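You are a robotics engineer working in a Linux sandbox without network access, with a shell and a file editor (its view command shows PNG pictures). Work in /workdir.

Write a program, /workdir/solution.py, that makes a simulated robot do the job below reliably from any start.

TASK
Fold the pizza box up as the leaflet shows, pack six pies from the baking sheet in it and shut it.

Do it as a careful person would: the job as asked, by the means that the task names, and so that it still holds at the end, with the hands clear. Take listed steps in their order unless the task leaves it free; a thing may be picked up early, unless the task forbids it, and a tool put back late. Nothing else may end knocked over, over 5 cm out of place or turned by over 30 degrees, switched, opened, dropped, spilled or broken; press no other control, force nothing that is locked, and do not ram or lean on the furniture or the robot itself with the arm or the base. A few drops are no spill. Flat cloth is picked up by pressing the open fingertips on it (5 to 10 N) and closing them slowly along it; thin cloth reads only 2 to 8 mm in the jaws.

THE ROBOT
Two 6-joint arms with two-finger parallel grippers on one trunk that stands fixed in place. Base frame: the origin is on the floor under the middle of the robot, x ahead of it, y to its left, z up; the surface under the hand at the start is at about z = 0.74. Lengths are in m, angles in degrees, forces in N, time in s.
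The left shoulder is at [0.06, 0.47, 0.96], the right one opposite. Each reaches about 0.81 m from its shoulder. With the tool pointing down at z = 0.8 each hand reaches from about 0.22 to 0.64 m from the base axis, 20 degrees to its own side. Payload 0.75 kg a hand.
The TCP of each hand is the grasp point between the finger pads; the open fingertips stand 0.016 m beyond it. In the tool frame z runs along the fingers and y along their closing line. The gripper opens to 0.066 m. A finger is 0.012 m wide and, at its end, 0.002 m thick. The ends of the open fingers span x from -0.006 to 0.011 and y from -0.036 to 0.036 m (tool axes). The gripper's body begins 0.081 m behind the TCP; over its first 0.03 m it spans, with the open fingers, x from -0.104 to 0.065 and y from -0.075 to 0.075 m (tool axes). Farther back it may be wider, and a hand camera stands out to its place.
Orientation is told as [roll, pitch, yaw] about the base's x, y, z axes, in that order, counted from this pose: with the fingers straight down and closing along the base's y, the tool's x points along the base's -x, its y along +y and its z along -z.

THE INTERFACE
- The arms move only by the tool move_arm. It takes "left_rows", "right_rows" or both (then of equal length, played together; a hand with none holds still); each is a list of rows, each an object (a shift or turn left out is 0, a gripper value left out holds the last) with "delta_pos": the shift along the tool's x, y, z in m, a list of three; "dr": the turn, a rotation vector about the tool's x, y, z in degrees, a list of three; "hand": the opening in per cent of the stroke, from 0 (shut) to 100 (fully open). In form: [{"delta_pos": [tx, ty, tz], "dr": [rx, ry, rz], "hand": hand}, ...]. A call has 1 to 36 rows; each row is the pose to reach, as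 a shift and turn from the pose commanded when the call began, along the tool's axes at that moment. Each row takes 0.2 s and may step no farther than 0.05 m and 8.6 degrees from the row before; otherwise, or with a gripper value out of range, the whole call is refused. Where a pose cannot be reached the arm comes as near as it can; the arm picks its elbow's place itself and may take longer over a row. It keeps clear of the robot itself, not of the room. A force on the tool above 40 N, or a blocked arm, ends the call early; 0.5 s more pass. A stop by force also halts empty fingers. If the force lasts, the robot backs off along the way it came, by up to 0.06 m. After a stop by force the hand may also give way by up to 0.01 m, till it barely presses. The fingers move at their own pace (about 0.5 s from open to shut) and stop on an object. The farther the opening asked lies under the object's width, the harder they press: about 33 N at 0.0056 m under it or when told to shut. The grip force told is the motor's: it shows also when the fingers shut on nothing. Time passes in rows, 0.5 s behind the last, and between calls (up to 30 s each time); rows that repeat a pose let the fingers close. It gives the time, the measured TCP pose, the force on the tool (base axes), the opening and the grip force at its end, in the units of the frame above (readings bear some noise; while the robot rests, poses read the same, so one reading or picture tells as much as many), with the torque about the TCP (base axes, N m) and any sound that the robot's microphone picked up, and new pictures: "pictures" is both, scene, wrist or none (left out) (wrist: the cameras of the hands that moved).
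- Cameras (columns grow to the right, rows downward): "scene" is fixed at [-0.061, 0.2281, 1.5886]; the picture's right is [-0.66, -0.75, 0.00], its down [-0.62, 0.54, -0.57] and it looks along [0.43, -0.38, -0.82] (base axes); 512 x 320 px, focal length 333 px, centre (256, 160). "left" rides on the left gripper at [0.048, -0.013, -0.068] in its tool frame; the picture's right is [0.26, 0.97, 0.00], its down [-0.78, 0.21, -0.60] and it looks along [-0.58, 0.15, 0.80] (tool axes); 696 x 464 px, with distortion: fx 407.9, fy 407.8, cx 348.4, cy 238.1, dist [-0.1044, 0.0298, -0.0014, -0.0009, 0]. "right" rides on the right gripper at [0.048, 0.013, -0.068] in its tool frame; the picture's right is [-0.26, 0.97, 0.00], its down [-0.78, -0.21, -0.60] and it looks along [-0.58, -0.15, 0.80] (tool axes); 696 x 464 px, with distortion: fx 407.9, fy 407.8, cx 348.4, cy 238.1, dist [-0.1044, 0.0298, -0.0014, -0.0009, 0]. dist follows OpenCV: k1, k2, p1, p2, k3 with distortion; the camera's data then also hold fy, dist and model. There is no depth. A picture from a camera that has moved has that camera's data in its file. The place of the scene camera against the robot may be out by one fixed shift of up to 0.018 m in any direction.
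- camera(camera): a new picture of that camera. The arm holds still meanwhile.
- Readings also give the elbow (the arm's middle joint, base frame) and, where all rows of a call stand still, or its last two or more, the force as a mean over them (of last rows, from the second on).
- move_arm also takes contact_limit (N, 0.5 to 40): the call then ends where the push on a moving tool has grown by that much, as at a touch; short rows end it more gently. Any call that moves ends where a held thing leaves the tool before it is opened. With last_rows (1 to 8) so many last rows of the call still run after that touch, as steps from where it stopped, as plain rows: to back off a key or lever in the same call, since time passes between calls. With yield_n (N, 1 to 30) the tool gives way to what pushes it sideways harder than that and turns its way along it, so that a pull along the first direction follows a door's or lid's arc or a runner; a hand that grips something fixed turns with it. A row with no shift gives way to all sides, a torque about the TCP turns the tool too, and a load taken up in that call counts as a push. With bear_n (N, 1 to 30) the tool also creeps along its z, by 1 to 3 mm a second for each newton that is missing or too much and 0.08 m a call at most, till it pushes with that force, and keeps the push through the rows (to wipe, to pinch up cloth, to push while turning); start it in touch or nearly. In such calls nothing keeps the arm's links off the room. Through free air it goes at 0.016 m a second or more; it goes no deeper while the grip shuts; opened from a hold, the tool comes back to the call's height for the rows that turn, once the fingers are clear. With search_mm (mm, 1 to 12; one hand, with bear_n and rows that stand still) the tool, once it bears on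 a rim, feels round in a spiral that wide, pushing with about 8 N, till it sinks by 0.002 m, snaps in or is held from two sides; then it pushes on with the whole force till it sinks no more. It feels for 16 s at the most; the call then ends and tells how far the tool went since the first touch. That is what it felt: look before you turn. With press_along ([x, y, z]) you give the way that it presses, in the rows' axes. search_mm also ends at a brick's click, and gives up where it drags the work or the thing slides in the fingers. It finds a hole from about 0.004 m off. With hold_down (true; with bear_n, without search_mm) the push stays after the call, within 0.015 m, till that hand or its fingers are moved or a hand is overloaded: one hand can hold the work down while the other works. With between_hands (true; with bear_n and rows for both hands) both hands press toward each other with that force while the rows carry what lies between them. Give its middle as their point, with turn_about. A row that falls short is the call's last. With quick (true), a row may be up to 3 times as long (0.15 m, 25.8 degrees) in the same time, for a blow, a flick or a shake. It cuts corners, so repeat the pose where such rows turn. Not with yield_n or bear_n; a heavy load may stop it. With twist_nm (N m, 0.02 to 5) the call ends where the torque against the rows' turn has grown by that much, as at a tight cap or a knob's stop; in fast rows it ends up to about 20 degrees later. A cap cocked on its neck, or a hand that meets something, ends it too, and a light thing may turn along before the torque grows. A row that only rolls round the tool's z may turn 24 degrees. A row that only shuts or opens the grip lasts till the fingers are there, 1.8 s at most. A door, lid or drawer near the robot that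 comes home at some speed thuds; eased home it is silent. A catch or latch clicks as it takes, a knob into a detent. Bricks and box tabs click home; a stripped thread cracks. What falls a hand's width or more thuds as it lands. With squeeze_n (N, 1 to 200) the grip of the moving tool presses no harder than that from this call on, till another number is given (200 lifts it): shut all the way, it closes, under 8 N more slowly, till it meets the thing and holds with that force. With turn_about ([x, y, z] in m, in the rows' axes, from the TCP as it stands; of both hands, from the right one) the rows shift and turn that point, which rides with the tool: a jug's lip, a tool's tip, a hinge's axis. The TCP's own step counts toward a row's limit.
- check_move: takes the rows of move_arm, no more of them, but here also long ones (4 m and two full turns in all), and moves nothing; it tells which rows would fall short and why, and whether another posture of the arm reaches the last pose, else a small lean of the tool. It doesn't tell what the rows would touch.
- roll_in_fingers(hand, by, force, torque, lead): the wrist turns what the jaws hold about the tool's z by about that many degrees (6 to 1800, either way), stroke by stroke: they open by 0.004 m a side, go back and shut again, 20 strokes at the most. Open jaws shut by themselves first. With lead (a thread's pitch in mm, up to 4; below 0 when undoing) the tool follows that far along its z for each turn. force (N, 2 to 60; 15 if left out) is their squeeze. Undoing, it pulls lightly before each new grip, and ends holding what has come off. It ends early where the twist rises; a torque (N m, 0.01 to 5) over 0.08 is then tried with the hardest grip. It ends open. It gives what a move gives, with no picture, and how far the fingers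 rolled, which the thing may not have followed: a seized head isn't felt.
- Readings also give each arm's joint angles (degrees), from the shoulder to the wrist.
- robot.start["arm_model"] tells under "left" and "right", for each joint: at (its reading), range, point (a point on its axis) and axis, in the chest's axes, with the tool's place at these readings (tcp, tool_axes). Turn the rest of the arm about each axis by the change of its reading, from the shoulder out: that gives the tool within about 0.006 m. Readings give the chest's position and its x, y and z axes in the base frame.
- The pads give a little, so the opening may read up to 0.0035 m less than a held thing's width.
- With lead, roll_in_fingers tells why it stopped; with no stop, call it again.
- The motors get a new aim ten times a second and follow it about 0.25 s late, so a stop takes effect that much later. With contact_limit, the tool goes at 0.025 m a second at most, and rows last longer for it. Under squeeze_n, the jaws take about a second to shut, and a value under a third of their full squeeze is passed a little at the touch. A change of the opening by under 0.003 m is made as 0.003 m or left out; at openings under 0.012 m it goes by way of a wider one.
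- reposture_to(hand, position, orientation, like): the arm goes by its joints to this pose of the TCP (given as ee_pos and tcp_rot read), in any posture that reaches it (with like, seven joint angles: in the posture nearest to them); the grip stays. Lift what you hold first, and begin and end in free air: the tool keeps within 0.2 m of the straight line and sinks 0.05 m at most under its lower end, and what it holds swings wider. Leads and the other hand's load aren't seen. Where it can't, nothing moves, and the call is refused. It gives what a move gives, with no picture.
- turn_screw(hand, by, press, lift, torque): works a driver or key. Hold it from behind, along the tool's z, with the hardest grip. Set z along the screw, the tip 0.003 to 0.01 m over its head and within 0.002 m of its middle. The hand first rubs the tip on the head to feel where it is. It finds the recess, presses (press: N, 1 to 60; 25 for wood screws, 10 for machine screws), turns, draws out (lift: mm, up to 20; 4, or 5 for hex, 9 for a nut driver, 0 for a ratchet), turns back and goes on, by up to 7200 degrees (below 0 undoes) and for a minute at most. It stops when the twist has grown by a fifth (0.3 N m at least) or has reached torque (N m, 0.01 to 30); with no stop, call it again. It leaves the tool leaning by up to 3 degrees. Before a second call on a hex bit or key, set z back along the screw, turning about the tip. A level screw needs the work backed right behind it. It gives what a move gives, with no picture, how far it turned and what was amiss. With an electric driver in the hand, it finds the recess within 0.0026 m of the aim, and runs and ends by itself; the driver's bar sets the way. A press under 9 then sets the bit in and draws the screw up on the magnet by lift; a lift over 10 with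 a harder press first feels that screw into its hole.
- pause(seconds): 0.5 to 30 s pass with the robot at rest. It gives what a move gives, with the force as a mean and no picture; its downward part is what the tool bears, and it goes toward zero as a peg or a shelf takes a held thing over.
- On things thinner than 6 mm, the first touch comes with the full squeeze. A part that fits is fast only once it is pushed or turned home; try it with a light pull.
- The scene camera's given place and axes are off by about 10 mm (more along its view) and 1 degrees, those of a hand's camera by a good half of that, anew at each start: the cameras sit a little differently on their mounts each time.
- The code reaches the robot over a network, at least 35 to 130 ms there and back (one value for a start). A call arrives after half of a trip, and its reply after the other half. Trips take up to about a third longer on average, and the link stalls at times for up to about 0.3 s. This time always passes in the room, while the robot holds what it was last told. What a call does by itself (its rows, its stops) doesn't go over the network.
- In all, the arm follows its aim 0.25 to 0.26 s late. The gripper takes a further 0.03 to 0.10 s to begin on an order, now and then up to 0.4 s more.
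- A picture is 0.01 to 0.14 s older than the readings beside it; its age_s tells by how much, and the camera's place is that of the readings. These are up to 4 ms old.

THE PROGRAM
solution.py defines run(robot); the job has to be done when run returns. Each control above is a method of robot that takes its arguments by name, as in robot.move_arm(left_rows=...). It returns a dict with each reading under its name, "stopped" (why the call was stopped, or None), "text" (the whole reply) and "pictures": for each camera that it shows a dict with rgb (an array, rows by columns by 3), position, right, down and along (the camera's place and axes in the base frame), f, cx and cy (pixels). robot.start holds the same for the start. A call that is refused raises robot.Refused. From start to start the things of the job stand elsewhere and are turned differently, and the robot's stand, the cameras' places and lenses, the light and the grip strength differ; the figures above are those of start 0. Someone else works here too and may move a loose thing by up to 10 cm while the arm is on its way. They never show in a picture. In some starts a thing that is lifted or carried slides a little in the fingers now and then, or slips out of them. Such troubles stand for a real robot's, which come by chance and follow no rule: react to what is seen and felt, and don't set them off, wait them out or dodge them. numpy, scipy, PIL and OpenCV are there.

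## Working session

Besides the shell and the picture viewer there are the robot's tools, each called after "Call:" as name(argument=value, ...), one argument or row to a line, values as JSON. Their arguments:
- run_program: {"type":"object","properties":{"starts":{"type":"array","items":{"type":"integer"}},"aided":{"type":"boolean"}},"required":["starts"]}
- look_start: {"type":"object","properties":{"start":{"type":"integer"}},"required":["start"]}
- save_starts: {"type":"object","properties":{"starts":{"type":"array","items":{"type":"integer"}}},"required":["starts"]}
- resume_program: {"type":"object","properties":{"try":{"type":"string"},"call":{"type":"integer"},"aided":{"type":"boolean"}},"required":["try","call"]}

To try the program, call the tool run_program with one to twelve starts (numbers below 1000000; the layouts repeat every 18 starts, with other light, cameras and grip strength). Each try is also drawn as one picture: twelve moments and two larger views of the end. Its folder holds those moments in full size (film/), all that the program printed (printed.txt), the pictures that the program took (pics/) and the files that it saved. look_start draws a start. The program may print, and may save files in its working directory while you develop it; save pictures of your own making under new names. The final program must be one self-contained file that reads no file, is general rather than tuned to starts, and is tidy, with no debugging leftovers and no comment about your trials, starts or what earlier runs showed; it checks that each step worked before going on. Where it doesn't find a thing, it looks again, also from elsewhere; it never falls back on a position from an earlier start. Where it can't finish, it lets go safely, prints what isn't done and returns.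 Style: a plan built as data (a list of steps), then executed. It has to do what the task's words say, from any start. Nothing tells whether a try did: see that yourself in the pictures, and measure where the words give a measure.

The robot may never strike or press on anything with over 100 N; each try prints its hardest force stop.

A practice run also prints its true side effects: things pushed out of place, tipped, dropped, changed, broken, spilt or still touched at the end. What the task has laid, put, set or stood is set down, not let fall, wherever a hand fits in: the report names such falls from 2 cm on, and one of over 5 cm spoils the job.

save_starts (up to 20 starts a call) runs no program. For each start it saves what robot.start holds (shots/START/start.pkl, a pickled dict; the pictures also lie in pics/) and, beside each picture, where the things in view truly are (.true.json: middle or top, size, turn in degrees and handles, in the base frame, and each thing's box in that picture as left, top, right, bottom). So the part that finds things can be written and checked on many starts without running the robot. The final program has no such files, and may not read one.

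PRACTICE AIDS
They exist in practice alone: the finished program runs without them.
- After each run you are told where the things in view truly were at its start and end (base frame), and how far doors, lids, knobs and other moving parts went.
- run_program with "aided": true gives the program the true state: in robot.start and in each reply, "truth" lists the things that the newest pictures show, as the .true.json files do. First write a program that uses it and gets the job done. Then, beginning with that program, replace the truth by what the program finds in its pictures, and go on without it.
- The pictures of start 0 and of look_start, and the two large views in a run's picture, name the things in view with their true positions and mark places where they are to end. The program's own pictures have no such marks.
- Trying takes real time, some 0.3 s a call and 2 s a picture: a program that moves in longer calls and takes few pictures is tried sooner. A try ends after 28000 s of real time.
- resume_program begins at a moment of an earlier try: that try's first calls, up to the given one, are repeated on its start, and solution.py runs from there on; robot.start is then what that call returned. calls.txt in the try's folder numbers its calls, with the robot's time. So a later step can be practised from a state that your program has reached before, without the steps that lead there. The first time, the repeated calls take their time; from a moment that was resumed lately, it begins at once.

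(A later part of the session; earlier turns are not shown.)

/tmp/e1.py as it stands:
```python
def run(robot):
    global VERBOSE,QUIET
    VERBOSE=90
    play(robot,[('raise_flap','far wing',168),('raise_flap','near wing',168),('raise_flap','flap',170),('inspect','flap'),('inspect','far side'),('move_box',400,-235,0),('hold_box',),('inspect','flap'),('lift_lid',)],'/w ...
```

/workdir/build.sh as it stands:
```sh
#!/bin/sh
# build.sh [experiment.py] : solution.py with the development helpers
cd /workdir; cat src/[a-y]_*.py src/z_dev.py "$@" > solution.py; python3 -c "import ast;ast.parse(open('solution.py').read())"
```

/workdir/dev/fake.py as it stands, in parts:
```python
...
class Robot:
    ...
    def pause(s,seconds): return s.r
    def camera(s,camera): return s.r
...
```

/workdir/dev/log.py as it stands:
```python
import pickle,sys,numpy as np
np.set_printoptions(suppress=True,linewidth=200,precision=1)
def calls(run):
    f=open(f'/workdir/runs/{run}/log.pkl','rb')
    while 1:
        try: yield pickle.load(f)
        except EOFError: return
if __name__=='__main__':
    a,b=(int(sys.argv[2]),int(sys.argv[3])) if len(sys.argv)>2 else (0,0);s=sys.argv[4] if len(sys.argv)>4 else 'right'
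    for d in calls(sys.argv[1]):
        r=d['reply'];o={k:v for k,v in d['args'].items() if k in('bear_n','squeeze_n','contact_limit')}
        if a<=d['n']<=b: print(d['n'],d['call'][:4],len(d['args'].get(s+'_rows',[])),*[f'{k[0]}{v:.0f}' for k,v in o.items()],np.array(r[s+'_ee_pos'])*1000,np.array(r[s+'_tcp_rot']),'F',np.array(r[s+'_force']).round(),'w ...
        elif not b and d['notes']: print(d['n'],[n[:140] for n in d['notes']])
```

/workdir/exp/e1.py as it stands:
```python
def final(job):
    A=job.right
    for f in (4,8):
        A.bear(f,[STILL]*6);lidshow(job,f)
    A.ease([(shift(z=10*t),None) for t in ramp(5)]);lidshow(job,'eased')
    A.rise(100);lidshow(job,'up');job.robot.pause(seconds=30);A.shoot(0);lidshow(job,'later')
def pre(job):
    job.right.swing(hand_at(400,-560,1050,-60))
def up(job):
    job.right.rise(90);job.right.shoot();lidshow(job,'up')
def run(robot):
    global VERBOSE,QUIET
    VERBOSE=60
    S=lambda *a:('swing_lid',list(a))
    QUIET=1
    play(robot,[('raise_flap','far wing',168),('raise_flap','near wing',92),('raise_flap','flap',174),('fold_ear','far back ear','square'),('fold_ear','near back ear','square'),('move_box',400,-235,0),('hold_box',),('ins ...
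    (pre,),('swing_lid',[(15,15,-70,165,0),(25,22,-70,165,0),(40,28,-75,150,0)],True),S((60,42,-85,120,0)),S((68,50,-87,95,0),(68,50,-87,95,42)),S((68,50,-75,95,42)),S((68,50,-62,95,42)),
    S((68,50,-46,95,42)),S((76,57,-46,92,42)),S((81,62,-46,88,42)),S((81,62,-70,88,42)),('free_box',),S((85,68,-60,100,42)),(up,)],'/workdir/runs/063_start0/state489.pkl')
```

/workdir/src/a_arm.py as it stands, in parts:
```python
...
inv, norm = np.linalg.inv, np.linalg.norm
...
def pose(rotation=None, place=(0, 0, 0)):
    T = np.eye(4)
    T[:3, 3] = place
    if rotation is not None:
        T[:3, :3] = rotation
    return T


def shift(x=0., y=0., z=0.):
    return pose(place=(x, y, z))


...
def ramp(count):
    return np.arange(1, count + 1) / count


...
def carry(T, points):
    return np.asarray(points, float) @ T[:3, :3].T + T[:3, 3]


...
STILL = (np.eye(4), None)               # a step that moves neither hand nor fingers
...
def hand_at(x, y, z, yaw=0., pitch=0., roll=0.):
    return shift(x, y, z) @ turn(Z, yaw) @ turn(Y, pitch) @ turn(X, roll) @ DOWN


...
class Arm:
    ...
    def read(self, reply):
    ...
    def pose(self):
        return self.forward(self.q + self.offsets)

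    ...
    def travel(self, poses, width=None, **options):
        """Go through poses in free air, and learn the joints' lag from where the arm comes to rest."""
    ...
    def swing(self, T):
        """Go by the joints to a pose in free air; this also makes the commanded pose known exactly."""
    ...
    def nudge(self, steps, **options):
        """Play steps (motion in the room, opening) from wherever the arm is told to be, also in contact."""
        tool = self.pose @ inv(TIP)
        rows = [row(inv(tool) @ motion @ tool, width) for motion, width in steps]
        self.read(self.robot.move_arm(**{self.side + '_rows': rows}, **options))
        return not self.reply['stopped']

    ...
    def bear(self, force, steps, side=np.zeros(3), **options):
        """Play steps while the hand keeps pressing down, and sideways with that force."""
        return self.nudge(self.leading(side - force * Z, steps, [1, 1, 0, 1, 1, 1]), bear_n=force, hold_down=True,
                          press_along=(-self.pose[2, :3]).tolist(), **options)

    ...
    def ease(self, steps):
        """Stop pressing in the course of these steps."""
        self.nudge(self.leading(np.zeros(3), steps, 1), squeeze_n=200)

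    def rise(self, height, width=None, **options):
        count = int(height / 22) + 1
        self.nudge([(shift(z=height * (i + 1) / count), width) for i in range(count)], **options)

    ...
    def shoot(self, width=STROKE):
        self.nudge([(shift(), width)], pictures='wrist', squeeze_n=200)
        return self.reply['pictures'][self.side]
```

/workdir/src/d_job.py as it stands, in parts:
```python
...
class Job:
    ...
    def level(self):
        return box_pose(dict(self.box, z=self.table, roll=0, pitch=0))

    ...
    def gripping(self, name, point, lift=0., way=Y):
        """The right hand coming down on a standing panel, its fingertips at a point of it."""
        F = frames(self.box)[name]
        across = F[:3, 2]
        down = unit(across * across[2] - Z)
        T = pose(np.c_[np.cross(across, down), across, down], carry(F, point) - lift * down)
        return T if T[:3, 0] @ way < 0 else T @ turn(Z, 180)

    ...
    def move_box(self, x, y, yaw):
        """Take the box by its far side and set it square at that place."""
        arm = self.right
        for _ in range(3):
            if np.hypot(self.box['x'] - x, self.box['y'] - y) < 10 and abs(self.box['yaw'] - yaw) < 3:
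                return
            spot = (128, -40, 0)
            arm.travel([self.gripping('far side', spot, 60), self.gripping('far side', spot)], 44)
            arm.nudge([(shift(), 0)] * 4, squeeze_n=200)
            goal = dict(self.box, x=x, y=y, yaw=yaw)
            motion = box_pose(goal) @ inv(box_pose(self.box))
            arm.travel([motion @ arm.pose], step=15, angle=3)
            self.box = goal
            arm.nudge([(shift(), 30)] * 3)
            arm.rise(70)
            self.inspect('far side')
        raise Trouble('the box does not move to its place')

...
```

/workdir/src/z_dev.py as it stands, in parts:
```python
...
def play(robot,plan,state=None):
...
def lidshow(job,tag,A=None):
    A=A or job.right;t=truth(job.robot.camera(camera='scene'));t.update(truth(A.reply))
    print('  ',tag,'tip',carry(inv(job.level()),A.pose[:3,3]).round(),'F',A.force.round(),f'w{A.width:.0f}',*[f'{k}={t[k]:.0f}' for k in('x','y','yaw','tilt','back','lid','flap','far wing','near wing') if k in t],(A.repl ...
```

Call:
resume_program(
  try="063_start0",
  call=489,
  aided=true,
)

```text
start 0: the program ran to its end; ended at 1443 s after 201 calls; force stops 1, the hardest at 45 N; side effects: none; picture: runs/069_start0/film.png
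truly, at the start (base frame, m): pizza box middle [0.368, -0.277, 0.741], turned 178.0 degrees; pie middle [0.316, 0.184, 0.755], turned -74.0 degrees; pizza box inside top [0.368, -0.279, 0.743], turned 178.0 degrees; pie middle [0.413, 0.118, 0.755], turned 138.0 degrees; pie middle [0.479, 0.215, 0.755], turned -148.0 degrees; pie middle [0.331, 0.102, 0.755], turned 175.0 degrees; pie middle [0.494, 0.134, 0.755], turned 101.0 degrees; pie middle [0.397, 0.2, 0.755], turned -111.0 degrees; baking sheet middle [0.405, 0.159, 0.744], turned 101.0 degrees; pizza box front wall middle [0.373, -0.145, 0.741], turned to -0.0 degrees (shut 90.0, open 0.0); pizza box wall top middle [0.374, -0.116, 0.741], turned to -0.0 degrees (shut 90.0, open 0.0); pizza box right front ear middle [0.246, -0.14, 0.741], turned to -0.0 degrees (shut 90.0, open 0.0); pizza box inner wall middle [0.375, -0.088, 0.741], turned to 0.0 degrees (shut 90.0, open 0.0); pizza box right side middle [0.241, -0.273, 0.741], turned to 0.0 degrees (shut 90.0, open 0.0); pizza box left front ear middle [0.5, -0.149, 0.741], turned to -0.0 degrees (shut 90.0, open 0.0); pizza box left side middle [0.495, -0.281, 0.741], turned to 0.0 degrees (shut 90.0, open 0.0)
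truly, at the end (base frame, m): pizza box middle [0.399, -0.239, 0.742], turned -180.0 degrees; pie middle [0.316, 0.184, 0.755], turned -74.0 degrees; pizza box inside top [0.399, -0.241, 0.743], turned -180.0 degrees; pie middle [0.413, 0.118, 0.755], turned 138.0 degrees; pie middle [0.479, 0.215, 0.755], turned -148.0 degrees; pie middle [0.331, 0.102, 0.755], turned 175.0 degrees; pie middle [0.494, 0.134, 0.755], turned 101.0 degrees; pie middle [0.397, 0.2, 0.755], turned -111.0 degrees; pizza box left side middle [0.5, -0.239, 0.767], turned to 91.5 degrees (shut 90.0, open 0.0); pizza box left back ear middle [0.471, -0.342, 0.766], turned to 91.0 degrees (shut 90.0, open 0.0); pizza box back wall middle [0.399, -0.372, 0.742], turned to -0.0 degrees (shut 90.0, open 0.0); pizza box wall top middle [0.398, -0.136, 0.793], turned to 81.5 degrees (shut 90.0, open 0.0); pizza box inner wall middle [0.398, -0.14, 0.768], turned to 97.7 degrees (shut 90.0, open 0.0); pizza box right back ear middle [0.327, -0.345, 0.767], turned to 84.6 degrees (shut 90.0, open 0.0); pizza box front wall middle [0.398, -0.132, 0.767], turned to 89.5 degrees (shut 90.0, open 0.0); pizza box left lid wing middle [0.495, -0.502, 0.762], turned to 95.3 degrees (shut 90.0, open 0.0)
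truly, parts that move: pizza box front wall turns from 90 (shut) to 0 (open) degrees: -0 at the start, -0 to 89.5 on the way, 89.5 at the end; pizza box wall top turns from 90 (shut) to 0 (open) degrees: -0 at the start, -0 to 81.5 on the way, 81.5 at the end; pizza box right front ear turns from 90 (shut) to 0 (open) degrees: -0 at the start, -0 to -0 on the way, -0 at the end; pizza box inner wall turns from 90 (shut) to 0 (open) degrees: 0 at the start, 0 to 97.8 on the way, 97.7 at the end; pizza box right side turns from 90 (shut) to 0 (open) degrees: 0 at the start, 0 to 90.9 on the way, 90.9 at the end; pizza box left front ear turns from 90 (shut) to 0 (open) degrees: -0 at the start, -0 to -0 on the way, -0 at the end; pizza box left side turns from 90 (shut) to 0 (open) degrees: 0 at the start, 0 to 91.5 on the way, 91.5 at the end; pizza box left back ear turns from 90 (shut) to 0 (open) degrees: 71.8 at the start, 71.7 to 152.5 on the way, 91 at the end
56 g6 d-2,-1,-0 a0.5 
   roll in -15,3.9 out 17,39.1 l48 F-2,-3,24 w48 g6 d-2,-1,-0 a64.2 
   free in -12,109.1 out 50,125.4 l15 F-0,0,-4 w65 g0 d-4,0,-0 a35.7 
   close in -15,3.0 out 31,2.5 l-1 F-7,2,25 w46 g4 d-2,0,0 a36.6 
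   roll in -15,3.9 out 4,25.3 l48 F2,-3,24 w29 g0 d-2,0,0 a106.2 
   free in -14,109.8 out 42,125.7 l16 F1,0,-4 w58 g0 d-8,2,0 a62.2 
== raise_flap flap 174 @ 559
   close in -14,3.1 out 41,1.1 l-2 F4,-4,24 w55 g7 d0,-1,-0 a0.4 
   roll in -15,4.0 out 18,38.8 l47 F4,-2,30 w48 g5 d0,-1,-0 a63.3 
   free in -22,105.1 out 42,119.8 l13 F0,-0,-4 w66 g0 d-1,-1,-0 a35.1 
   close in -15,3.2 out 26,3.0 l-0 F6,-3,21 w41 g3 d-3,-3,0 a44.2 
   roll in -15,4.1 out 3,26.0 l50 F2,1,28 w28 g0 d-3,-3,0 a106.8 
   free in -18,103.2 out 37,116.1 l13 F1,-1,-4 w57 g0 d-4,-3,0 a62.5 
   press in -43,3.0 out 22,5.1 l2 F1,-0,19 w66 g0 d-2,0,0 a62.5 
   lean in -44,4.2 out -8,36.1 l41 F5,-1,24 w48 g0 d-2,0,0 a107.3 
   over in -42,4.4 out -17,26.1 l41 F4,-3,22 w33 g0 d-2,0,0 a126.0 
   over in -40,4.2 out -26,16.8 l41 F5,-5,22 w19 g0 d-3,0,0 a150.0 
   over in -39,4.2 out -33,9.4 l41 F4,-6,20 w8 g23 d-3,0,0 a167.3 
   back in -38,3.2 out 16,10.3 l7 F-5,-5,20 w54 g0 d-4,4,-1 a100.5 
== fold_ear far back ear square @ 630
   press in -40,-24.7 out 19,-20.1 l3 F-2,0,22 w66 g0 d-2,-2,-0 a71.7 
   turn in -39,-24.6 out 7,-21.3 l4 F2,-1,22 w48 g0 d-2,-3,-0 a79.9 
   turn in -38,-24.5 out -4,-21.9 l4 F-2,-1,20 w36 g0 d-2,-3,-0 a102.4 
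   turn in -40,-24.6 out -21,-23.2 l3 F0,0,28 w22 g0 d-2,-4,-0 a136.8 
   turn in -41,-24.6 out -28,-23.3 l2 F-2,1,22 w19 g0 d-2,-4,-0 a151.9 
   turn in -40,-24.5 out -20,-22.7 l3 F-2,-1,23 w24 g0 d-2,-4,-0 a136.9 
   turn in -39,-24.7 out 4,-21.4 l4 F-0,-1,19 w45 g0 d-2,-4,-0 a91.1 
== fold_ear near back ear square @ 650
   press in -40,-24.6 out 19,-20.2 l3 F-2,-3,19 w66 g0 d-3,-2,-0 a65.3 
   turn in -38,-24.7 out 6,-21.7 l4 F-4,-4,19 w46 g0 d-4,-3,-0 a82.5 
   turn in -38,-24.4 out -2,-21.8 l4 F-6,-5,24 w37 g0 d-4,-4,-0 a96.0 
   turn in -39,-24.5 out -19,-22.9 l4 F-5,-4,23 w22 g0 d-4,-4,-0 a128.3 
   turn in -40,-24.5 out -27,-23.2 l3 F0,-1,15 w19 g0 d-5,-5,-0 a142.5 
   turn in -40,-24.5 out -20,-22.7 l4 F0,-1,20 w23 g0 d-5,-5,-0 a129.4 
   turn in -39,-24.6 out 4,-21.4 l4 F-0,-2,19 w45 g0 d-5,-5,-0 a86.0 
== move_box 400 -235 0 @ 669
   # 670 right hand out of reach, approached as far as the arm can: r
   # 672 right hand out of reach, approached as far as the arm can: r
TROUBLE the box does not move to its place
== end @ 690
```

```bash
cd /workdir; grep -E '^== [rfmhil]|TROUBLE|tip|#|free in' runs/069_start0/printed.txt | cut -c1-170 | head -50
```

```text
== raise_flap far wing 168 @ 489
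== raise_flap near wing 92 @ 506
   free in -12,109.1 out 50,125.4 l15 F-0,0,-4 w65 g0 d-4,0,-0 a35.7 
   free in -14,109.8 out 42,125.7 l16 F1,0,-4 w58 g0 d-8,2,0 a62.2 
== raise_flap flap 174 @ 559
   free in -22,105.1 out 42,119.8 l13 F0,-0,-4 w66 g0 d-1,-1,-0 a35.1 
   free in -18,103.2 out 37,116.1 l13 F1,-1,-4 w57 g0 d-4,-3,0 a62.5 
== fold_ear far back ear square @ 630
== fold_ear near back ear square @ 650
== move_box 400 -235 0 @ 669
   # 670 right hand out of reach, approached as far as the arm can: r
   # 672 right hand out of reach, approached as far as the arm can: r
TROUBLE the box does not move to its place
```

```bash
cd /workdir/dev; python3 log.py 069_start0 668 690 | cut -c1-330 | head -30; ls ../runs/069_start0/state*
```

```text
668 repo 0 [ 397.4 -251.2  915.5] [ -0.4  -2.  -86.7] F [-5. -4. -0.] w45.7 g0 
669 move 1 s200 [ 397.5 -250.4  916.2] [ -0.5  -2.2 -87.1] F [-1. -2.  1.] w65.9 g0 
670 move 33 [ 428.1 -270.6  891.8] [   0.3   -0.3 -146.6] F [-2. -2.  1.] w43.6 g0 ['right hand out of reach, approached as far as the arm can: row 11 (row 11: joint 6 at its end (1 is at the sho']
671 move 4 s200 [ 428.3 -270.4  891.9] [   0.    -0.2 -146.6] F [-5. -2. -0.] w0.0 g26 
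672 move 2 [ 434.2 -258.3  897.9] [  -0.4    0.6 -146.3] F [-5. -2.  0.] w0.0 g26 ['right hand out of reach, approached as far as the arm can: row 2 (row 2: joint 6 at its end (1 is at the shoul']
673 move 3 [ 434.9 -257.1  898.2] [  -0.6    0.7 -146.4] F [-4. -2.  0.] w29.9 g0 
674 move 4 [ 435.7 -256.3  955.9] [  -0.8   -0.7 -146.3] F [ 2. -0. -3.] w29.9 g0 
675 repo 0 [ 522.4 -295.8  874.4] [ 1.1  2.1 92.4] F [-7. -2.  0.] w29.9 g0 
676 move 1 s200 [ 522.7 -295.8  874.3] [ 1.1  2.1 92.4] F [-6. -3.  0.] w65.9 g0 
677 move 5 [ 494.8 -294.7  784.2] [-2.7  1.7 94.2] F [0. 0. 3.] w43.9 g0 
678 move 4 s200 [ 494.3 -294.9  782.7] [-2.5  1.6 93.9] F [-0.  0.  5.] w1.8 g33 
679 move 2 [ 496.6 -279.1  782.9] [-2.2  1.7 93.8] F [-6. -4.  2.] w1.8 g33 
680 move 3 [ 496.6 -278.4  782.9] [-2.2  1.7 92.8] F [-5. -2.  3.] w29.9 g0 
681 move 4 [ 494.1 -277.8  835.7] [-1.   2.4 92.6] F [ 1. -0. -4.] w29.9 g0 
682 repo 0 [ 523.7 -297.9  874.1] [ 0.9  2.3 92.1] F [-8. -2.  0.] w29.9 g0 
683 move 1 s200 [ 523.8 -296.9  874.3] [ 1.1  2.  92.6] F [-3. -1.  1.] w65.9 g0 
684 move 5 [ 499.8 -281.6  782.7] [-2.7  1.6 94.5] F [-1.  0.  2.] w43.9 g0 
685 move 4 s200 [ 499.1 -281.8  780.5] [-2.5  1.6 94.3] F [-2. -0.  3.] w1.8 g33 
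686 move 1 [ 499.4 -274.1  780.5] [-2.7  1.6 92.9] F [-6. -3.  2.] w1.8 g33 
687 move 3 [ 499.5 -273.5  780.5] [-2.7  1.6 91.9] F [-5. -2.  2.] w29.9 g0 
688 move 4 [ 497.8 -273.5  836.4] [-1.3  2.2 92.2] F [ 1.  1. -4.] w29.9 g0 
689 repo 0 [ 523.8 -298.4  874.1] [ 0.9  2.4 92. ] F [-6. -4.  0.] w29.9 g0 
690 move 1 s200 [ 523.6 -297.   874.7] [ 1.   2.  92.6] F [-6. -2. -0.] w65.9 g0 
../runs/069_start0/state506.pkl
../runs/069_start0/state559.pkl
../runs/069_start0/state630.pkl
../runs/069_start0/state650.pkl
../runs/069_start0/state669.pkl
```

```bash
cd /workdir; python3 - <<'E'
s=open('src/d_job.py').read()
s=s.replace("""            arm.travel([self.gripping('far side', spot, 60), self.gripping('far side', spot)], 44)
""","""            arm.swing(self.gripping('far side', spot, 90))
            arm.travel([self.gripping('far side', spot, lift) for lift in (60, 0)], 44)
""")
open('src/d_job.py','w').write(s)
s=open('exp/e1.py').read()
s=s.replace("('raise_flap','far wing',168),('raise_flap','near wing',92),('raise_flap','flap',174),('fold_ear','far back ear','square'),('fold_ear','near back ear','square'),","").replace("063_start0/state489","069_start0/state669")
open('exp/e1.py','w').write(s)
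E
./build.sh exp/e1.py
```

```text
(no output)
```

Call:
resume_program(
  try="069_start0",
  call=669,
  aided=true,
)

```text
start 0: the program ran to its end; ended at 1539 s after 72 calls; force stops 0; side effects: pie box lid is still touched; pie box right dust is still touched; picture: runs/070_start0/film.png
truly, at the start (base frame, m): pizza box middle [0.368, -0.277, 0.741], turned 178.0 degrees; pie middle [0.316, 0.184, 0.755], turned -74.0 degrees; pizza box inside top [0.368, -0.279, 0.743], turned 178.0 degrees; pie middle [0.413, 0.118, 0.755], turned 138.0 degrees; pie middle [0.479, 0.215, 0.755], turned -148.0 degrees; pie middle [0.331, 0.102, 0.755], turned 175.0 degrees; pie middle [0.494, 0.134, 0.755], turned 101.0 degrees; pie middle [0.397, 0.2, 0.755], turned -111.0 degrees; baking sheet middle [0.405, 0.159, 0.744], turned 101.0 degrees; pizza box front wall middle [0.373, -0.145, 0.741], turned to -0.0 degrees (shut 90.0, open 0.0); pizza box wall top middle [0.374, -0.116, 0.741], turned to -0.0 degrees (shut 90.0, open 0.0); pizza box right front ear middle [0.246, -0.14, 0.741], turned to -0.0 degrees (shut 90.0, open 0.0); pizza box inner wall middle [0.375, -0.088, 0.741], turned to 0.0 degrees (shut 90.0, open 0.0); pizza box right side middle [0.241, -0.273, 0.741], turned to 0.0 degrees (shut 90.0, open 0.0); pizza box left front ear middle [0.5, -0.149, 0.741], turned to -0.0 degrees (shut 90.0, open 0.0); pizza box left side middle [0.495, -0.281, 0.741], turned to 0.0 degrees (shut 90.0, open 0.0)
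truly, at the end (base frame, m): pizza box middle [0.408, -0.202, 0.741], turned 174.0 degrees; pie middle [0.316, 0.184, 0.755], turned -74.0 degrees; pizza box inside top [0.407, -0.204, 0.743], turned 174.0 degrees; pie middle [0.413, 0.118, 0.755], turned 138.0 degrees; pie middle [0.479, 0.215, 0.755], turned -148.0 degrees; pie middle [0.331, 0.102, 0.755], turned 175.0 degrees; pie middle [0.494, 0.134, 0.755], turned 101.0 degrees; pie middle [0.397, 0.2, 0.755], turned -111.0 degrees; pizza box right lid wing middle [0.296, -0.25, 0.878], turned to 63.7 degrees (shut 90.0, open 0.0); pizza box lid flap middle [0.406, -0.219, 0.961], turned to 100.6 degrees (shut 90.0, open 0.0); pizza box lid middle [0.4, -0.279, 0.882], turned to 41.8 degrees (shut 90.0, open 0.0); pizza box right side middle [0.306, -0.192, 0.767], turned to 88.7 degrees (shut 90.0, open 0.0); pizza box left lid wing middle [0.496, -0.269, 0.877], turned to 95.2 degrees (shut 90.0, open 0.0); pizza box back wall middle [0.396, -0.315, 0.766], turned to 73.5 degrees (shut 90.0, open 0.0); pizza box wall top middle [0.418, -0.099, 0.793], turned to 81.5 degrees (shut 90.0, open 0.0); pizza box inner wall middle [0.418, -0.103, 0.768], turned to 97.6 degrees (shut 90.0, open 0.0)
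truly, parts that move: pizza box front wall turns from 90 (shut) to 0 (open) degrees: -0 at the start, -0 to 89.5 on the way, 89.5 at the end; pizza box wall top turns from 90 (shut) to 0 (open) degrees: -0 at the start, -0 to 81.5 on the way, 81.5 at the end; pizza box right front ear turns from 90 (shut) to 0 (open) degrees: -0 at the start, -0 to -0 on the way, -0 at the end; pizza box inner wall turns from 90 (shut) to 0 (open) degrees: 0 at the start, 0 to 97.7 on the way, 97.6 at the end; pizza box right side turns from 90 (shut) to 0 (open) degrees: 0 at the start, 0 to 90.9 on the way, 88.7 at the end; pizza box left front ear turns from 90 (shut) to 0 (open) degrees: -0 at the start, -0 to -0 on the way, -0 at the end; pizza box left side turns from 90 (shut) to 0 (open) degrees: 0 at the start, 0 to 91.5 on the way, 91.5 at the end; pizza box left lid wing turns from 90 (shut) to 0 (open) degrees: 47 at the start, 47 to 159.2 on the way, 95.2 at the end
 x=398 y=-234 yaw=2 tilt=0 lid=56 flap=64 far wing=95 near wing=62 
   [26, 24, 95] tip [  45. -273.  188.] F [ 8.  3. -2.] w2 x=398 y=-235 yaw=2 tilt=1 lid=22 flap=95 far wing=95 near wing=62 
   [22, 20, 114] tip [  46. -294.  162.] F [0. 1. 1.] w2 x=398 y=-235 yaw=2 tilt=0 lid=19 flap=113 far wing=95 near wing=62 
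   free tip [  47. -220.  299.] F [ 1.  1. -4.] w24 x=398 y=-235 yaw=2 tilt=0 back=23 lid=19 flap=101 far wing=95 
== pre @ 712
== swing_lid [(15, 15, -70, 165, 0), (25, 22, -70, 165, 0), (40, 28, -75, 150, 0)] True @ 713
   (40, 28, -75, 150, 0) tip [-110. -206.  173.] F [ 4. -2. -2.] w66 x=398 y=-235 yaw=2 tilt=0 back=41 lid=28 flap=101 near wing=62 
== swing_lid [(60, 42, -85, 120, 0)] @ 716
   (60, 42, -85, 120, 0) tip [-118. -112.  166.] F [ 1.  0. -4.] w66 x=398 y=-235 yaw=2 tilt=0 back=62 lid=38 flap=101 near wing=62 
== swing_lid [(68, 50, -87, 95, 0), (68, 50, -87, 95, 42)] @ 718
   (68, 50, -87, 95, 42) tip [-110.  -63.  136.] F [4. 2. 0.] w66 x=398 y=-235 yaw=2 tilt=0 back=72 lid=43 flap=101 far wing=95 near wing=62 
== swing_lid [(68, 50, -75, 95, 42)] @ 720
   (68, 50, -75, 95, 42) tip [-99. -62. 135.] F [-5. -2.  0.] w66 x=398 y=-235 yaw=2 tilt=0 back=72 lid=43 flap=101 far wing=95 near wing=62 
== swing_lid [(68, 50, -62, 95, 42)] @ 722
   (68, 50, -62, 95, 42) tip [-91. -62. 133.] F [-10.  -2.   1.] w66 x=399 y=-233 yaw=2 tilt=0 back=72 lid=44 flap=101 far wing=95 near wing=66 
== swing_lid [(68, 50, -46, 95, 42)] @ 724
   (68, 50, -46, 95, 42) tip [-76. -62. 132.] F [-6. -1.  2.] w66 x=400 y=-233 yaw=3 tilt=0 back=71 lid=46 flap=101 far wing=95 near wing=88 
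== swing_lid [(76, 57, -46, 92, 42)] @ 726
   (76, 57, -46, 92, 42) tip [-72. -37. 116.] F [-6. -3.  4.] w66 x=400 y=-233 yaw=3 tilt=0 back=79 lid=52 flap=101 far wing=95 near wing=93 
== swing_lid [(81, 62, -46, 88, 42)] @ 728
   (81, 62, -46, 88, 42) tip [-72. -24. 103.] F [-6. -3.  4.] w66 x=400 y=-233 yaw=3 tilt=0 lid=56 flap=101 far wing=95 near wing=94 
== swing_lid [(81, 62, -70, 88, 42)] @ 730
   (81, 62, -70, 88, 42) tip [-92. -25. 107.] F [ 5.  3. -0.] w66 x=400 y=-233 yaw=3 tilt=0 lid=54 flap=101 far wing=95 near wing=87 
== free_box @ 732
== swing_lid [(85, 68, -60, 100, 42)] @ 736
   (85, 68, -60, 100, 42) tip [-83.  -0.  98.] F [-3. -3.  1.] w66 x=408 y=-222 yaw=1 tilt=0 lid=55 flap=101 far wing=95 near wing=87 
== up @ 738
   up tip [-86.   2. 180.] F [ 1.  0. -4.] w66 x=408 y=-202 yaw=-6 tilt=0 back=74 lid=42 flap=101 far wing=95 near wing=64 
== end @ 741
```

```bash
cd /workdir/runs/070_start0; ls pics | grep scene.png | tail -8 | tr '\n' ' '; python3 - <<'E'
import cv2,numpy as np,glob
fs=sorted(glob.glob('pics/*_scene.png'))[-7:-1]
ims=[cv2.imread(f) for f in fs]
cr=[cv2.resize(i[30:190,230:390],None,fx=2.6,fy=2.6,interpolation=cv2.INTER_CUBIC) for i in ims]
cv2.imwrite('/workdir/pics/a.png',np.vstack([np.hstack(cr[:3]),np.hstack(cr[3:])]))
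E
```

```text
798_scene.png 800_scene.png 802_scene.png 804_scene.png 806_scene.png 808_scene.png 814_scene.png 817_scene.png 
```

View /workdir/pics/a.png

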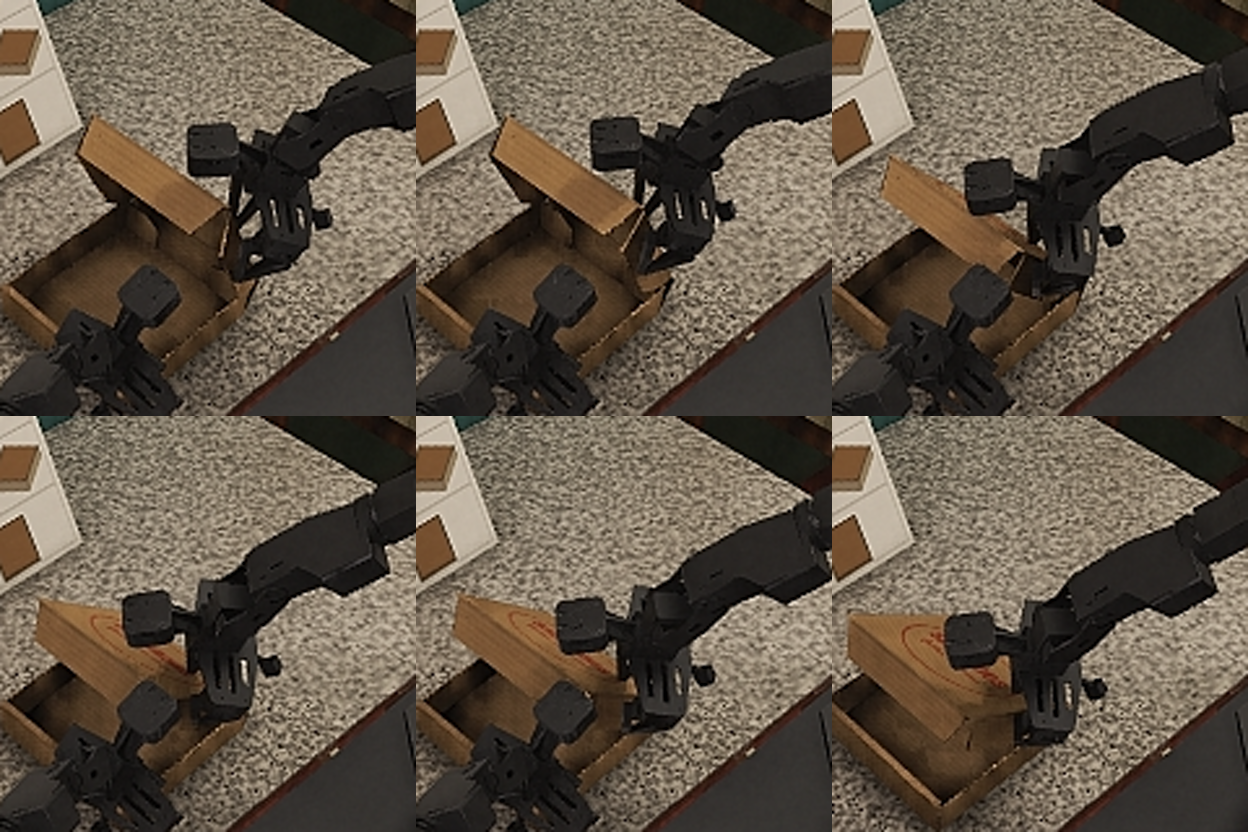

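```bash
cd /workdir
cat > exp/e1.py <<'E'
def final(job):
    A=job.right
    for f in (4,8):
        A.bear(f,[STILL]*6);lidshow(job,f)
    A.ease([(shift(z=10*t),None) for t in ramp(5)]);lidshow(job,'eased')
    A.rise(100);lidshow(job,'up')
    A.swing(job.level()@hand_at(0,0,190,90));A.shoot();lidshow(job,'look')
    for _ in range(2): job.robot.pause(seconds=30);A.shoot();lidshow(job,'later')
def down(job,h):
    A=job.right;A.travel([shift(z=-h)@A.goal],step=5);lidshow(job,'down')
def run(robot):
    global VERBOSE,QUIET
    VERBOSE=60
    S=lambda *a:('swing_lid',list(a))
    play(robot,[S((82,64,-46,88,42)),S((82,64,-78,88,42)),('free_box',),(down,14),(down,14),(down,10),(final,)],'/workdir/runs/070_start0/state728.pkl')
E
./build.sh exp/e1.py
```

```text
(no output)
```

Call:
resume_program(
  try="070_start0",
  call=728,
  aided=true,
)

```text
start 0: the program ran to its end; ended at 1610 s after 31 calls; force stops 0; side effects: none; picture: runs/071_start0/film.png
truly, at the start (base frame, m): pizza box middle [0.368, -0.277, 0.741], turned 178.0 degrees; pie middle [0.316, 0.184, 0.755], turned -74.0 degrees; pizza box inside top [0.368, -0.279, 0.743], turned 178.0 degrees; pie middle [0.413, 0.118, 0.755], turned 138.0 degrees; pie middle [0.479, 0.215, 0.755], turned -148.0 degrees; pie middle [0.331, 0.102, 0.755], turned 175.0 degrees; pie middle [0.494, 0.134, 0.755], turned 101.0 degrees; pie middle [0.397, 0.2, 0.755], turned -111.0 degrees; baking sheet middle [0.405, 0.159, 0.744], turned 101.0 degrees; pizza box front wall middle [0.373, -0.145, 0.741], turned to -0.0 degrees (shut 90.0, open 0.0); pizza box wall top middle [0.374, -0.116, 0.741], turned to -0.0 degrees (shut 90.0, open 0.0); pizza box right front ear middle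 [0.246, -0.14, 0.741], turned to -0.0 degrees (shut 90.0, open 0.0); pizza box inner wall middle [0.375, -0.088, 0.741], turned to 0.0 degrees (shut 90.0, open 0.0); pizza box right side middle [0.241, -0.273, 0.741], turned to 0.0 degrees (shut 90.0, open 0.0); pizza box left front ear middle [0.5, -0.149, 0.741], turned to -0.0 degrees (shut 90.0, open 0.0); pizza box left side middle [0.495, -0.281, 0.741], turned to 0.0 degrees (shut 90.0, open 0.0)
truly, at the end (base frame, m): pizza box middle [0.398, -0.234, 0.741], turned -178.0 degrees; pie middle [0.316, 0.184, 0.755], turned -74.0 degrees; pie middle [0.413, 0.118, 0.755], turned 138.0 degrees; pie middle [0.479, 0.215, 0.755], turned -148.0 degrees; pie middle [0.331, 0.102, 0.755], turned 175.0 degrees; pie middle [0.494, 0.134, 0.755], turned 101.0 degrees; pie middle [0.397, 0.2, 0.755], turned -111.0 degrees; pizza box lid middle [0.398, -0.243, 0.811], turned to 82.9 degrees (shut 90.0, open 0.0); pizza box lid flap middle [0.395, -0.144, 0.808], turned to 100.3 degrees (shut 90.0, open 0.0); pizza box right lid wing middle [0.3, -0.24, 0.792], turned to 87.6 degrees (shut 90.0, open 0.0); pizza box left lid wing middle [0.493, -0.233, 0.792], turned to 95.3 degrees (shut 90.0, open 0.0); pizza box wall top middle [0.394, -0.13, 0.793], turned to 81.7 degrees (shut 90.0, open 0.0); pizza box right side middle [0.296, -0.238, 0.767], turned to 89.1 degrees (shut 90.0, open 0.0); pizza box front wall middle [0.394, -0.127, 0.767], turned to 89.5 degrees (shut 90.0, open 0.0); baking sheet middle [0.405, 0.159, 0.744], turned 101.0 degrees; box leaflet middle [0.775, -0.204, 0.873], turned -88.0 degrees
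truly, parts that move: pizza box front wall turns from 90 (shut) to 0 (open) degrees: -0 at the start, -0 to 89.5 on the way, 89.5 at the end; pizza box wall top turns from 90 (shut) to 0 (open) degrees: -0 at the start, -0 to 81.7 on the way, 81.7 at the end; pizza box right front ear turns from 90 (shut) to 0 (open) degrees: -0 at the start, -0 to -0 on the way, -0 at the end; pizza box inner wall turns from 90 (shut) to 0 (open) degrees: 0 at the start, 0 to 0 on the way, 0 at the end; pizza box right side turns from 90 (shut) to 0 (open) degrees: 0 at the start, 0 to 90.9 on the way, 89.1 at the end; pizza box left front ear turns from 90 (shut) to 0 (open) degrees: -0 at the start, -0 to -0 on the way, -0 at the end; pizza box left side turns from 90 (shut) to 0 (open) degrees: 0 at the start, 0 to 91.5 on the way, 91.5 at the end; pizza box left back ear turns from 90 (shut) to 0 (open) degrees: 91 at the start, 91 to 91 on the way, 91 at the end
== swing_lid [(82, 64, -46, 88, 42)] @ 728
   (82, 64, -46, 88, 42) tip [-72. -20. 101.] F [-6. -3.  3.] w66 x=400 y=-233 yaw=3 tilt=0 back=87 lid=56 flap=101 near wing=94 
== swing_lid [(82, 64, -78, 88, 42)] @ 730
   (82, 64, -78, 88, 42) tip [-102.  -21.  103.] F [ 3.  4. -2.] w66 x=400 y=-233 yaw=3 tilt=0 back=86 lid=55 flap=101 near wing=88 
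== free_box @ 732
== down 14 @ 736
   down tip [-102.  -20.   87.] F [1. 1. 5.] w66 x=399 y=-232 yaw=2 tilt=0 back=90 lid=59 flap=101 near wing=87 
== down 14 @ 738
   down tip [-101.  -19.   73.] F [-1.  2.  6.] w66 x=399 y=-232 yaw=2 tilt=0 back=90 lid=69 flap=100 near wing=87 
== down 10 @ 740
   down tip [-101.  -20.   63.] F [0. 2. 6.] w66 x=399 y=-232 yaw=2 tilt=0 back=90 lid=77 flap=100 near wing=87 
== final @ 742
   4 tip [-102.  -22.   61.] F [1. 2. 5.] w66 x=399 y=-232 yaw=2 tilt=0 back=90 lid=79 flap=100 near wing=87 
   8 tip [-104.  -24.   53.] F [1. 2. 7.] w66 x=399 y=-233 yaw=2 tilt=0 back=90 lid=87 flap=100 near wing=88 
   eased tip [-105.  -26.   57.] F [ 1.  2. -5.] w66 x=398 y=-234 yaw=2 tilt=0 back=88 lid=85 flap=100 near wing=88 
   up tip [-108.  -25.  155.] F [ 1.  1. -4.] w66 x=398 y=-234 yaw=2 tilt=0 back=87 lid=83 flap=100 near wing=88 
   look tip [ -3.  -2. 185.] F [-5. -3. -2.] w66 x=398 y=-234 yaw=2 tilt=0 lid=83 flap=100 far wing=95 near wing=88 
   later tip [ -2.  -1. 185.] F [-1. -0.  1.] w66 x=398 y=-234 yaw=2 tilt=0 lid=83 flap=100 far wing=95 near wing=88 
   later tip [ -2.  -1. 184.] F [-1. -0. -1.] w66 x=398 y=-234 yaw=2 tilt=0 lid=83 flap=100 far wing=95 near wing=88 
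== end @ 759
```

```bash
cd /workdir
cat > exp/e1.py <<'E'
def tau(job,tag):
    A=job.right;r=job.robot.camera(camera='scene');t={e['name']:e for e in r['truth']}
    l=t.get('pizza box lid');print('   ',tag,'lid',l['now'],'tau',round(180-np.degrees(np.arcsin((l['centre'][2]-.7922)/.1015)),1),'tip',carry(inv(job.level()),A.pose[:3,3]).round(),A.force.round())
def press(job,x,y,f,drag,hold):
    A=job.right;B=job.level()
    A.nudge([(shift(),0)]*3);A.swing(B@hand_at(x,y,130,0));A.travel([B@hand_at(x,y,100,0)],0);A.travel([B@hand_at(x,y,58,0)],0,step=5);tau(job,'down')
    A.press(f);tau(job,'press')
    if drag: A.bear(f,[(shift(y=drag*t),None) for t in ramp(5)]);tau(job,'drag')
    if hold: job.robot.pause(seconds=hold)
    A.ease([(shift(z=12*t),None) for t in ramp(12)]);tau(job,'eased')
    A.rise(70);tau(job,'up')
def run(robot):
    global VERBOSE,QUIET
    VERBOSE=60
    play(robot,[(known,),(press,0,70,6,0,0),(press,0,70,10,0,15),(press,-70,70,10,-3,0),(press,0,-80,12,0,0)],'/workdir/runs/071_start0/state759.pkl')
E
./build.sh exp/e1.py
```

```text
(no output)
```

Call:
resume_program(
  try="071_start0",
  call=759,
  aided=true,
)

```text
start 0: the program ran to its end; ended at 1682 s after 53 calls; force stops 0; side effects: none; picture: runs/072_start0/film.png
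truly, at the start (base frame, m): pizza box middle [0.368, -0.277, 0.741], turned 178.0 degrees; pie middle [0.316, 0.184, 0.755], turned -74.0 degrees; pizza box inside top [0.368, -0.279, 0.743], turned 178.0 degrees; pie middle [0.413, 0.118, 0.755], turned 138.0 degrees; pie middle [0.479, 0.215, 0.755], turned -148.0 degrees; pie middle [0.331, 0.102, 0.755], turned 175.0 degrees; pie middle [0.494, 0.134, 0.755], turned 101.0 degrees; pie middle [0.397, 0.2, 0.755], turned -111.0 degrees; baking sheet middle [0.405, 0.159, 0.744], turned 101.0 degrees; pizza box front wall middle [0.373, -0.145, 0.741], turned to -0.0 degrees (shut 90.0, open 0.0); pizza box wall top middle [0.374, -0.116, 0.741], turned to -0.0 degrees (shut 90.0, open 0.0); pizza box right front ear middle [0.246, -0.14, 0.741], turned to -0.0 degrees (shut 90.0, open 0.0); pizza box inner wall middle [0.375, -0.088, 0.741], turned to 0.0 degrees (shut 90.0, open 0.0); pizza box right side middle [0.241, -0.273, 0.741], turned to 0.0 degrees (shut 90.0, open 0.0); pizza box left front ear middle [0.5, -0.149, 0.741], turned to -0.0 degrees (shut 90.0, open 0.0); pizza box left side middle [0.495, -0.281, 0.741], turned to 0.0 degrees (shut 90.0, open 0.0)
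truly, at the end (base frame, m): pie middle [0.316, 0.184, 0.755], turned -74.0 degrees; pizza box inside top [0.397, -0.237, 0.743], turned -178.0 degrees; pie middle [0.413, 0.118, 0.755], turned 138.0 degrees; pie middle [0.479, 0.215, 0.755], turned -148.0 degrees; pie middle [0.331, 0.102, 0.755], turned 175.0 degrees; pie middle [0.494, 0.134, 0.755], turned 101.0 degrees; pie middle [0.397, 0.2, 0.755], turned -111.0 degrees; pizza box back wall middle [0.402, -0.341, 0.767], turned to 90.4 degrees (shut 90.0, open 0.0); pizza box lid middle [0.397, -0.24, 0.789], turned to 91.7 degrees (shut 90.0, open 0.0); pizza box right back ear middle [0.328, -0.341, 0.767], turned to 90.2 degrees (shut 90.0, open 0.0); pizza box left back ear middle [0.474, -0.335, 0.766], turned to 90.1 degrees (shut 90.0, open 0.0); pizza box right lid wing middle [0.3, -0.241, 0.768], turned to 87.9 degrees (shut 90.0, open 0.0); pizza box left lid wing middle [0.492, -0.233, 0.768], turned to 95.3 degrees (shut 90.0, open 0.0); pizza box right side middle [0.296, -0.239, 0.767], turned to 89.5 degrees (shut 90.0, open 0.0); pizza box left side middle [0.498, -0.231, 0.767], turned to 91.5 degrees (shut 90.0, open 0.0); pizza box wall top middle [0.393, -0.132, 0.793], turned to 81.7 degrees (shut 90.0, open 0.0)
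truly, parts that move: pizza box front wall turns from 90 (shut) to 0 (open) degrees: -0 at the start, -0 to 89.5 on the way, 89.5 at the end; pizza box wall top turns from 90 (shut) to 0 (open) degrees: -0 at the start, -0 to 81.7 on the way, 81.7 at the end; pizza box right front ear turns from 90 (shut) to 0 (open) degrees: -0 at the start, -0 to -0 on the way, -0 at the end; pizza box inner wall turns from 90 (shut) to 0 (open) degrees: 0 at the start, 0 to 97.6 on the way, 97.4 at the end; pizza box right side turns from 90 (shut) to 0 (open) degrees: 0 at the start, 0 to 89.9 on the way, 89.5 at the end; pizza box left front ear turns from 90 (shut) to 0 (open) degrees: -0 at the start, -0 to -0 on the way, -0 at the end; pizza box left side turns from 90 (shut) to 0 (open) degrees: 0 at the start, 0 to 91.5 on the way, 91.5 at the end; pizza box right lid wing turns from 90 (shut) to 0 (open) degrees: 92.9 at the start, 86.8 to 93.6 on the way, 87.9 at the end
== known @ 759
   known {'x': 398, 'y': -234, 'z': 740, 'yaw': 2, 'tilt': 0, 'lid': 83, 'flap': 100, 'near wing': 88, 'far wing': 95, 'top': 82, 'lip': 97, 'near side': 89, 'far side': 92, 'front': 90}
== press 0 70 6 0 0 @ 760
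    down lid 89.1 tau 179.0 tip [-1. 70. 57.] [1. 2. 3.]
    press lid 92.2 tau 181.8 tip [-3. 68. 47.] [1. 2. 9.]
    eased lid 92.2 tau 181.8 tip [-6. 65. 48.] [ 1.  2. -3.]
    up lid 92.2 tau 181.8 tip [ -6.  65. 115.] [ 1.  1. -3.]
== press 0 70 10 0 15 @ 772
    down lid 92.2 tau 181.8 tip [-0. 70. 55.] [-1. -2.  3.]
    press lid 91.6 tau 181.8 tip [-2. 70. 47.] [-1. -1. 12.]
    eased lid 91.7 tau 181.8 tip [-5. 68. 49.] [ 1.  0. -4.]
    up lid 91.7 tau 181.8 tip [ -6.  67. 119.] [ 0.  1. -4.]
== press -70 70 10 -3 0 @ 785
    down lid 91.7 tau 181.8 tip [-68.  70.  59.] [0. 1. 3.]
    press lid 91.6 tau 181.8 tip [-70.  67.  47.] [-0.  0. 17.]
    drag lid 91.7 tau 181.8 tip [-70.  67.  47.] [ 2.  5. 11.]
    eased lid 91.7 tau 181.8 tip [-72.  63.  52.] [ 1.  2. -4.]
    up lid 91.7 tau 181.8 tip [-73.  63. 120.] [ 0.  0. -4.]
== press 0 -80 12 0 0 @ 799
    down lid 91.7 tau 181.8 tip [  0. -81.  59.] [1. 0. 2.]
    press lid 91.7 tau 181.8 tip [ -2. -82.  53.] [ 2. -0. 18.]
    eased lid 91.7 tau 181.8 tip [ -4. -82.  59.] [ 4.  1. -3.]
    up lid 91.7 tau 181.8 tip [ -6. -81. 124.] [ 1.  0. -4.]
== end @ 812
```

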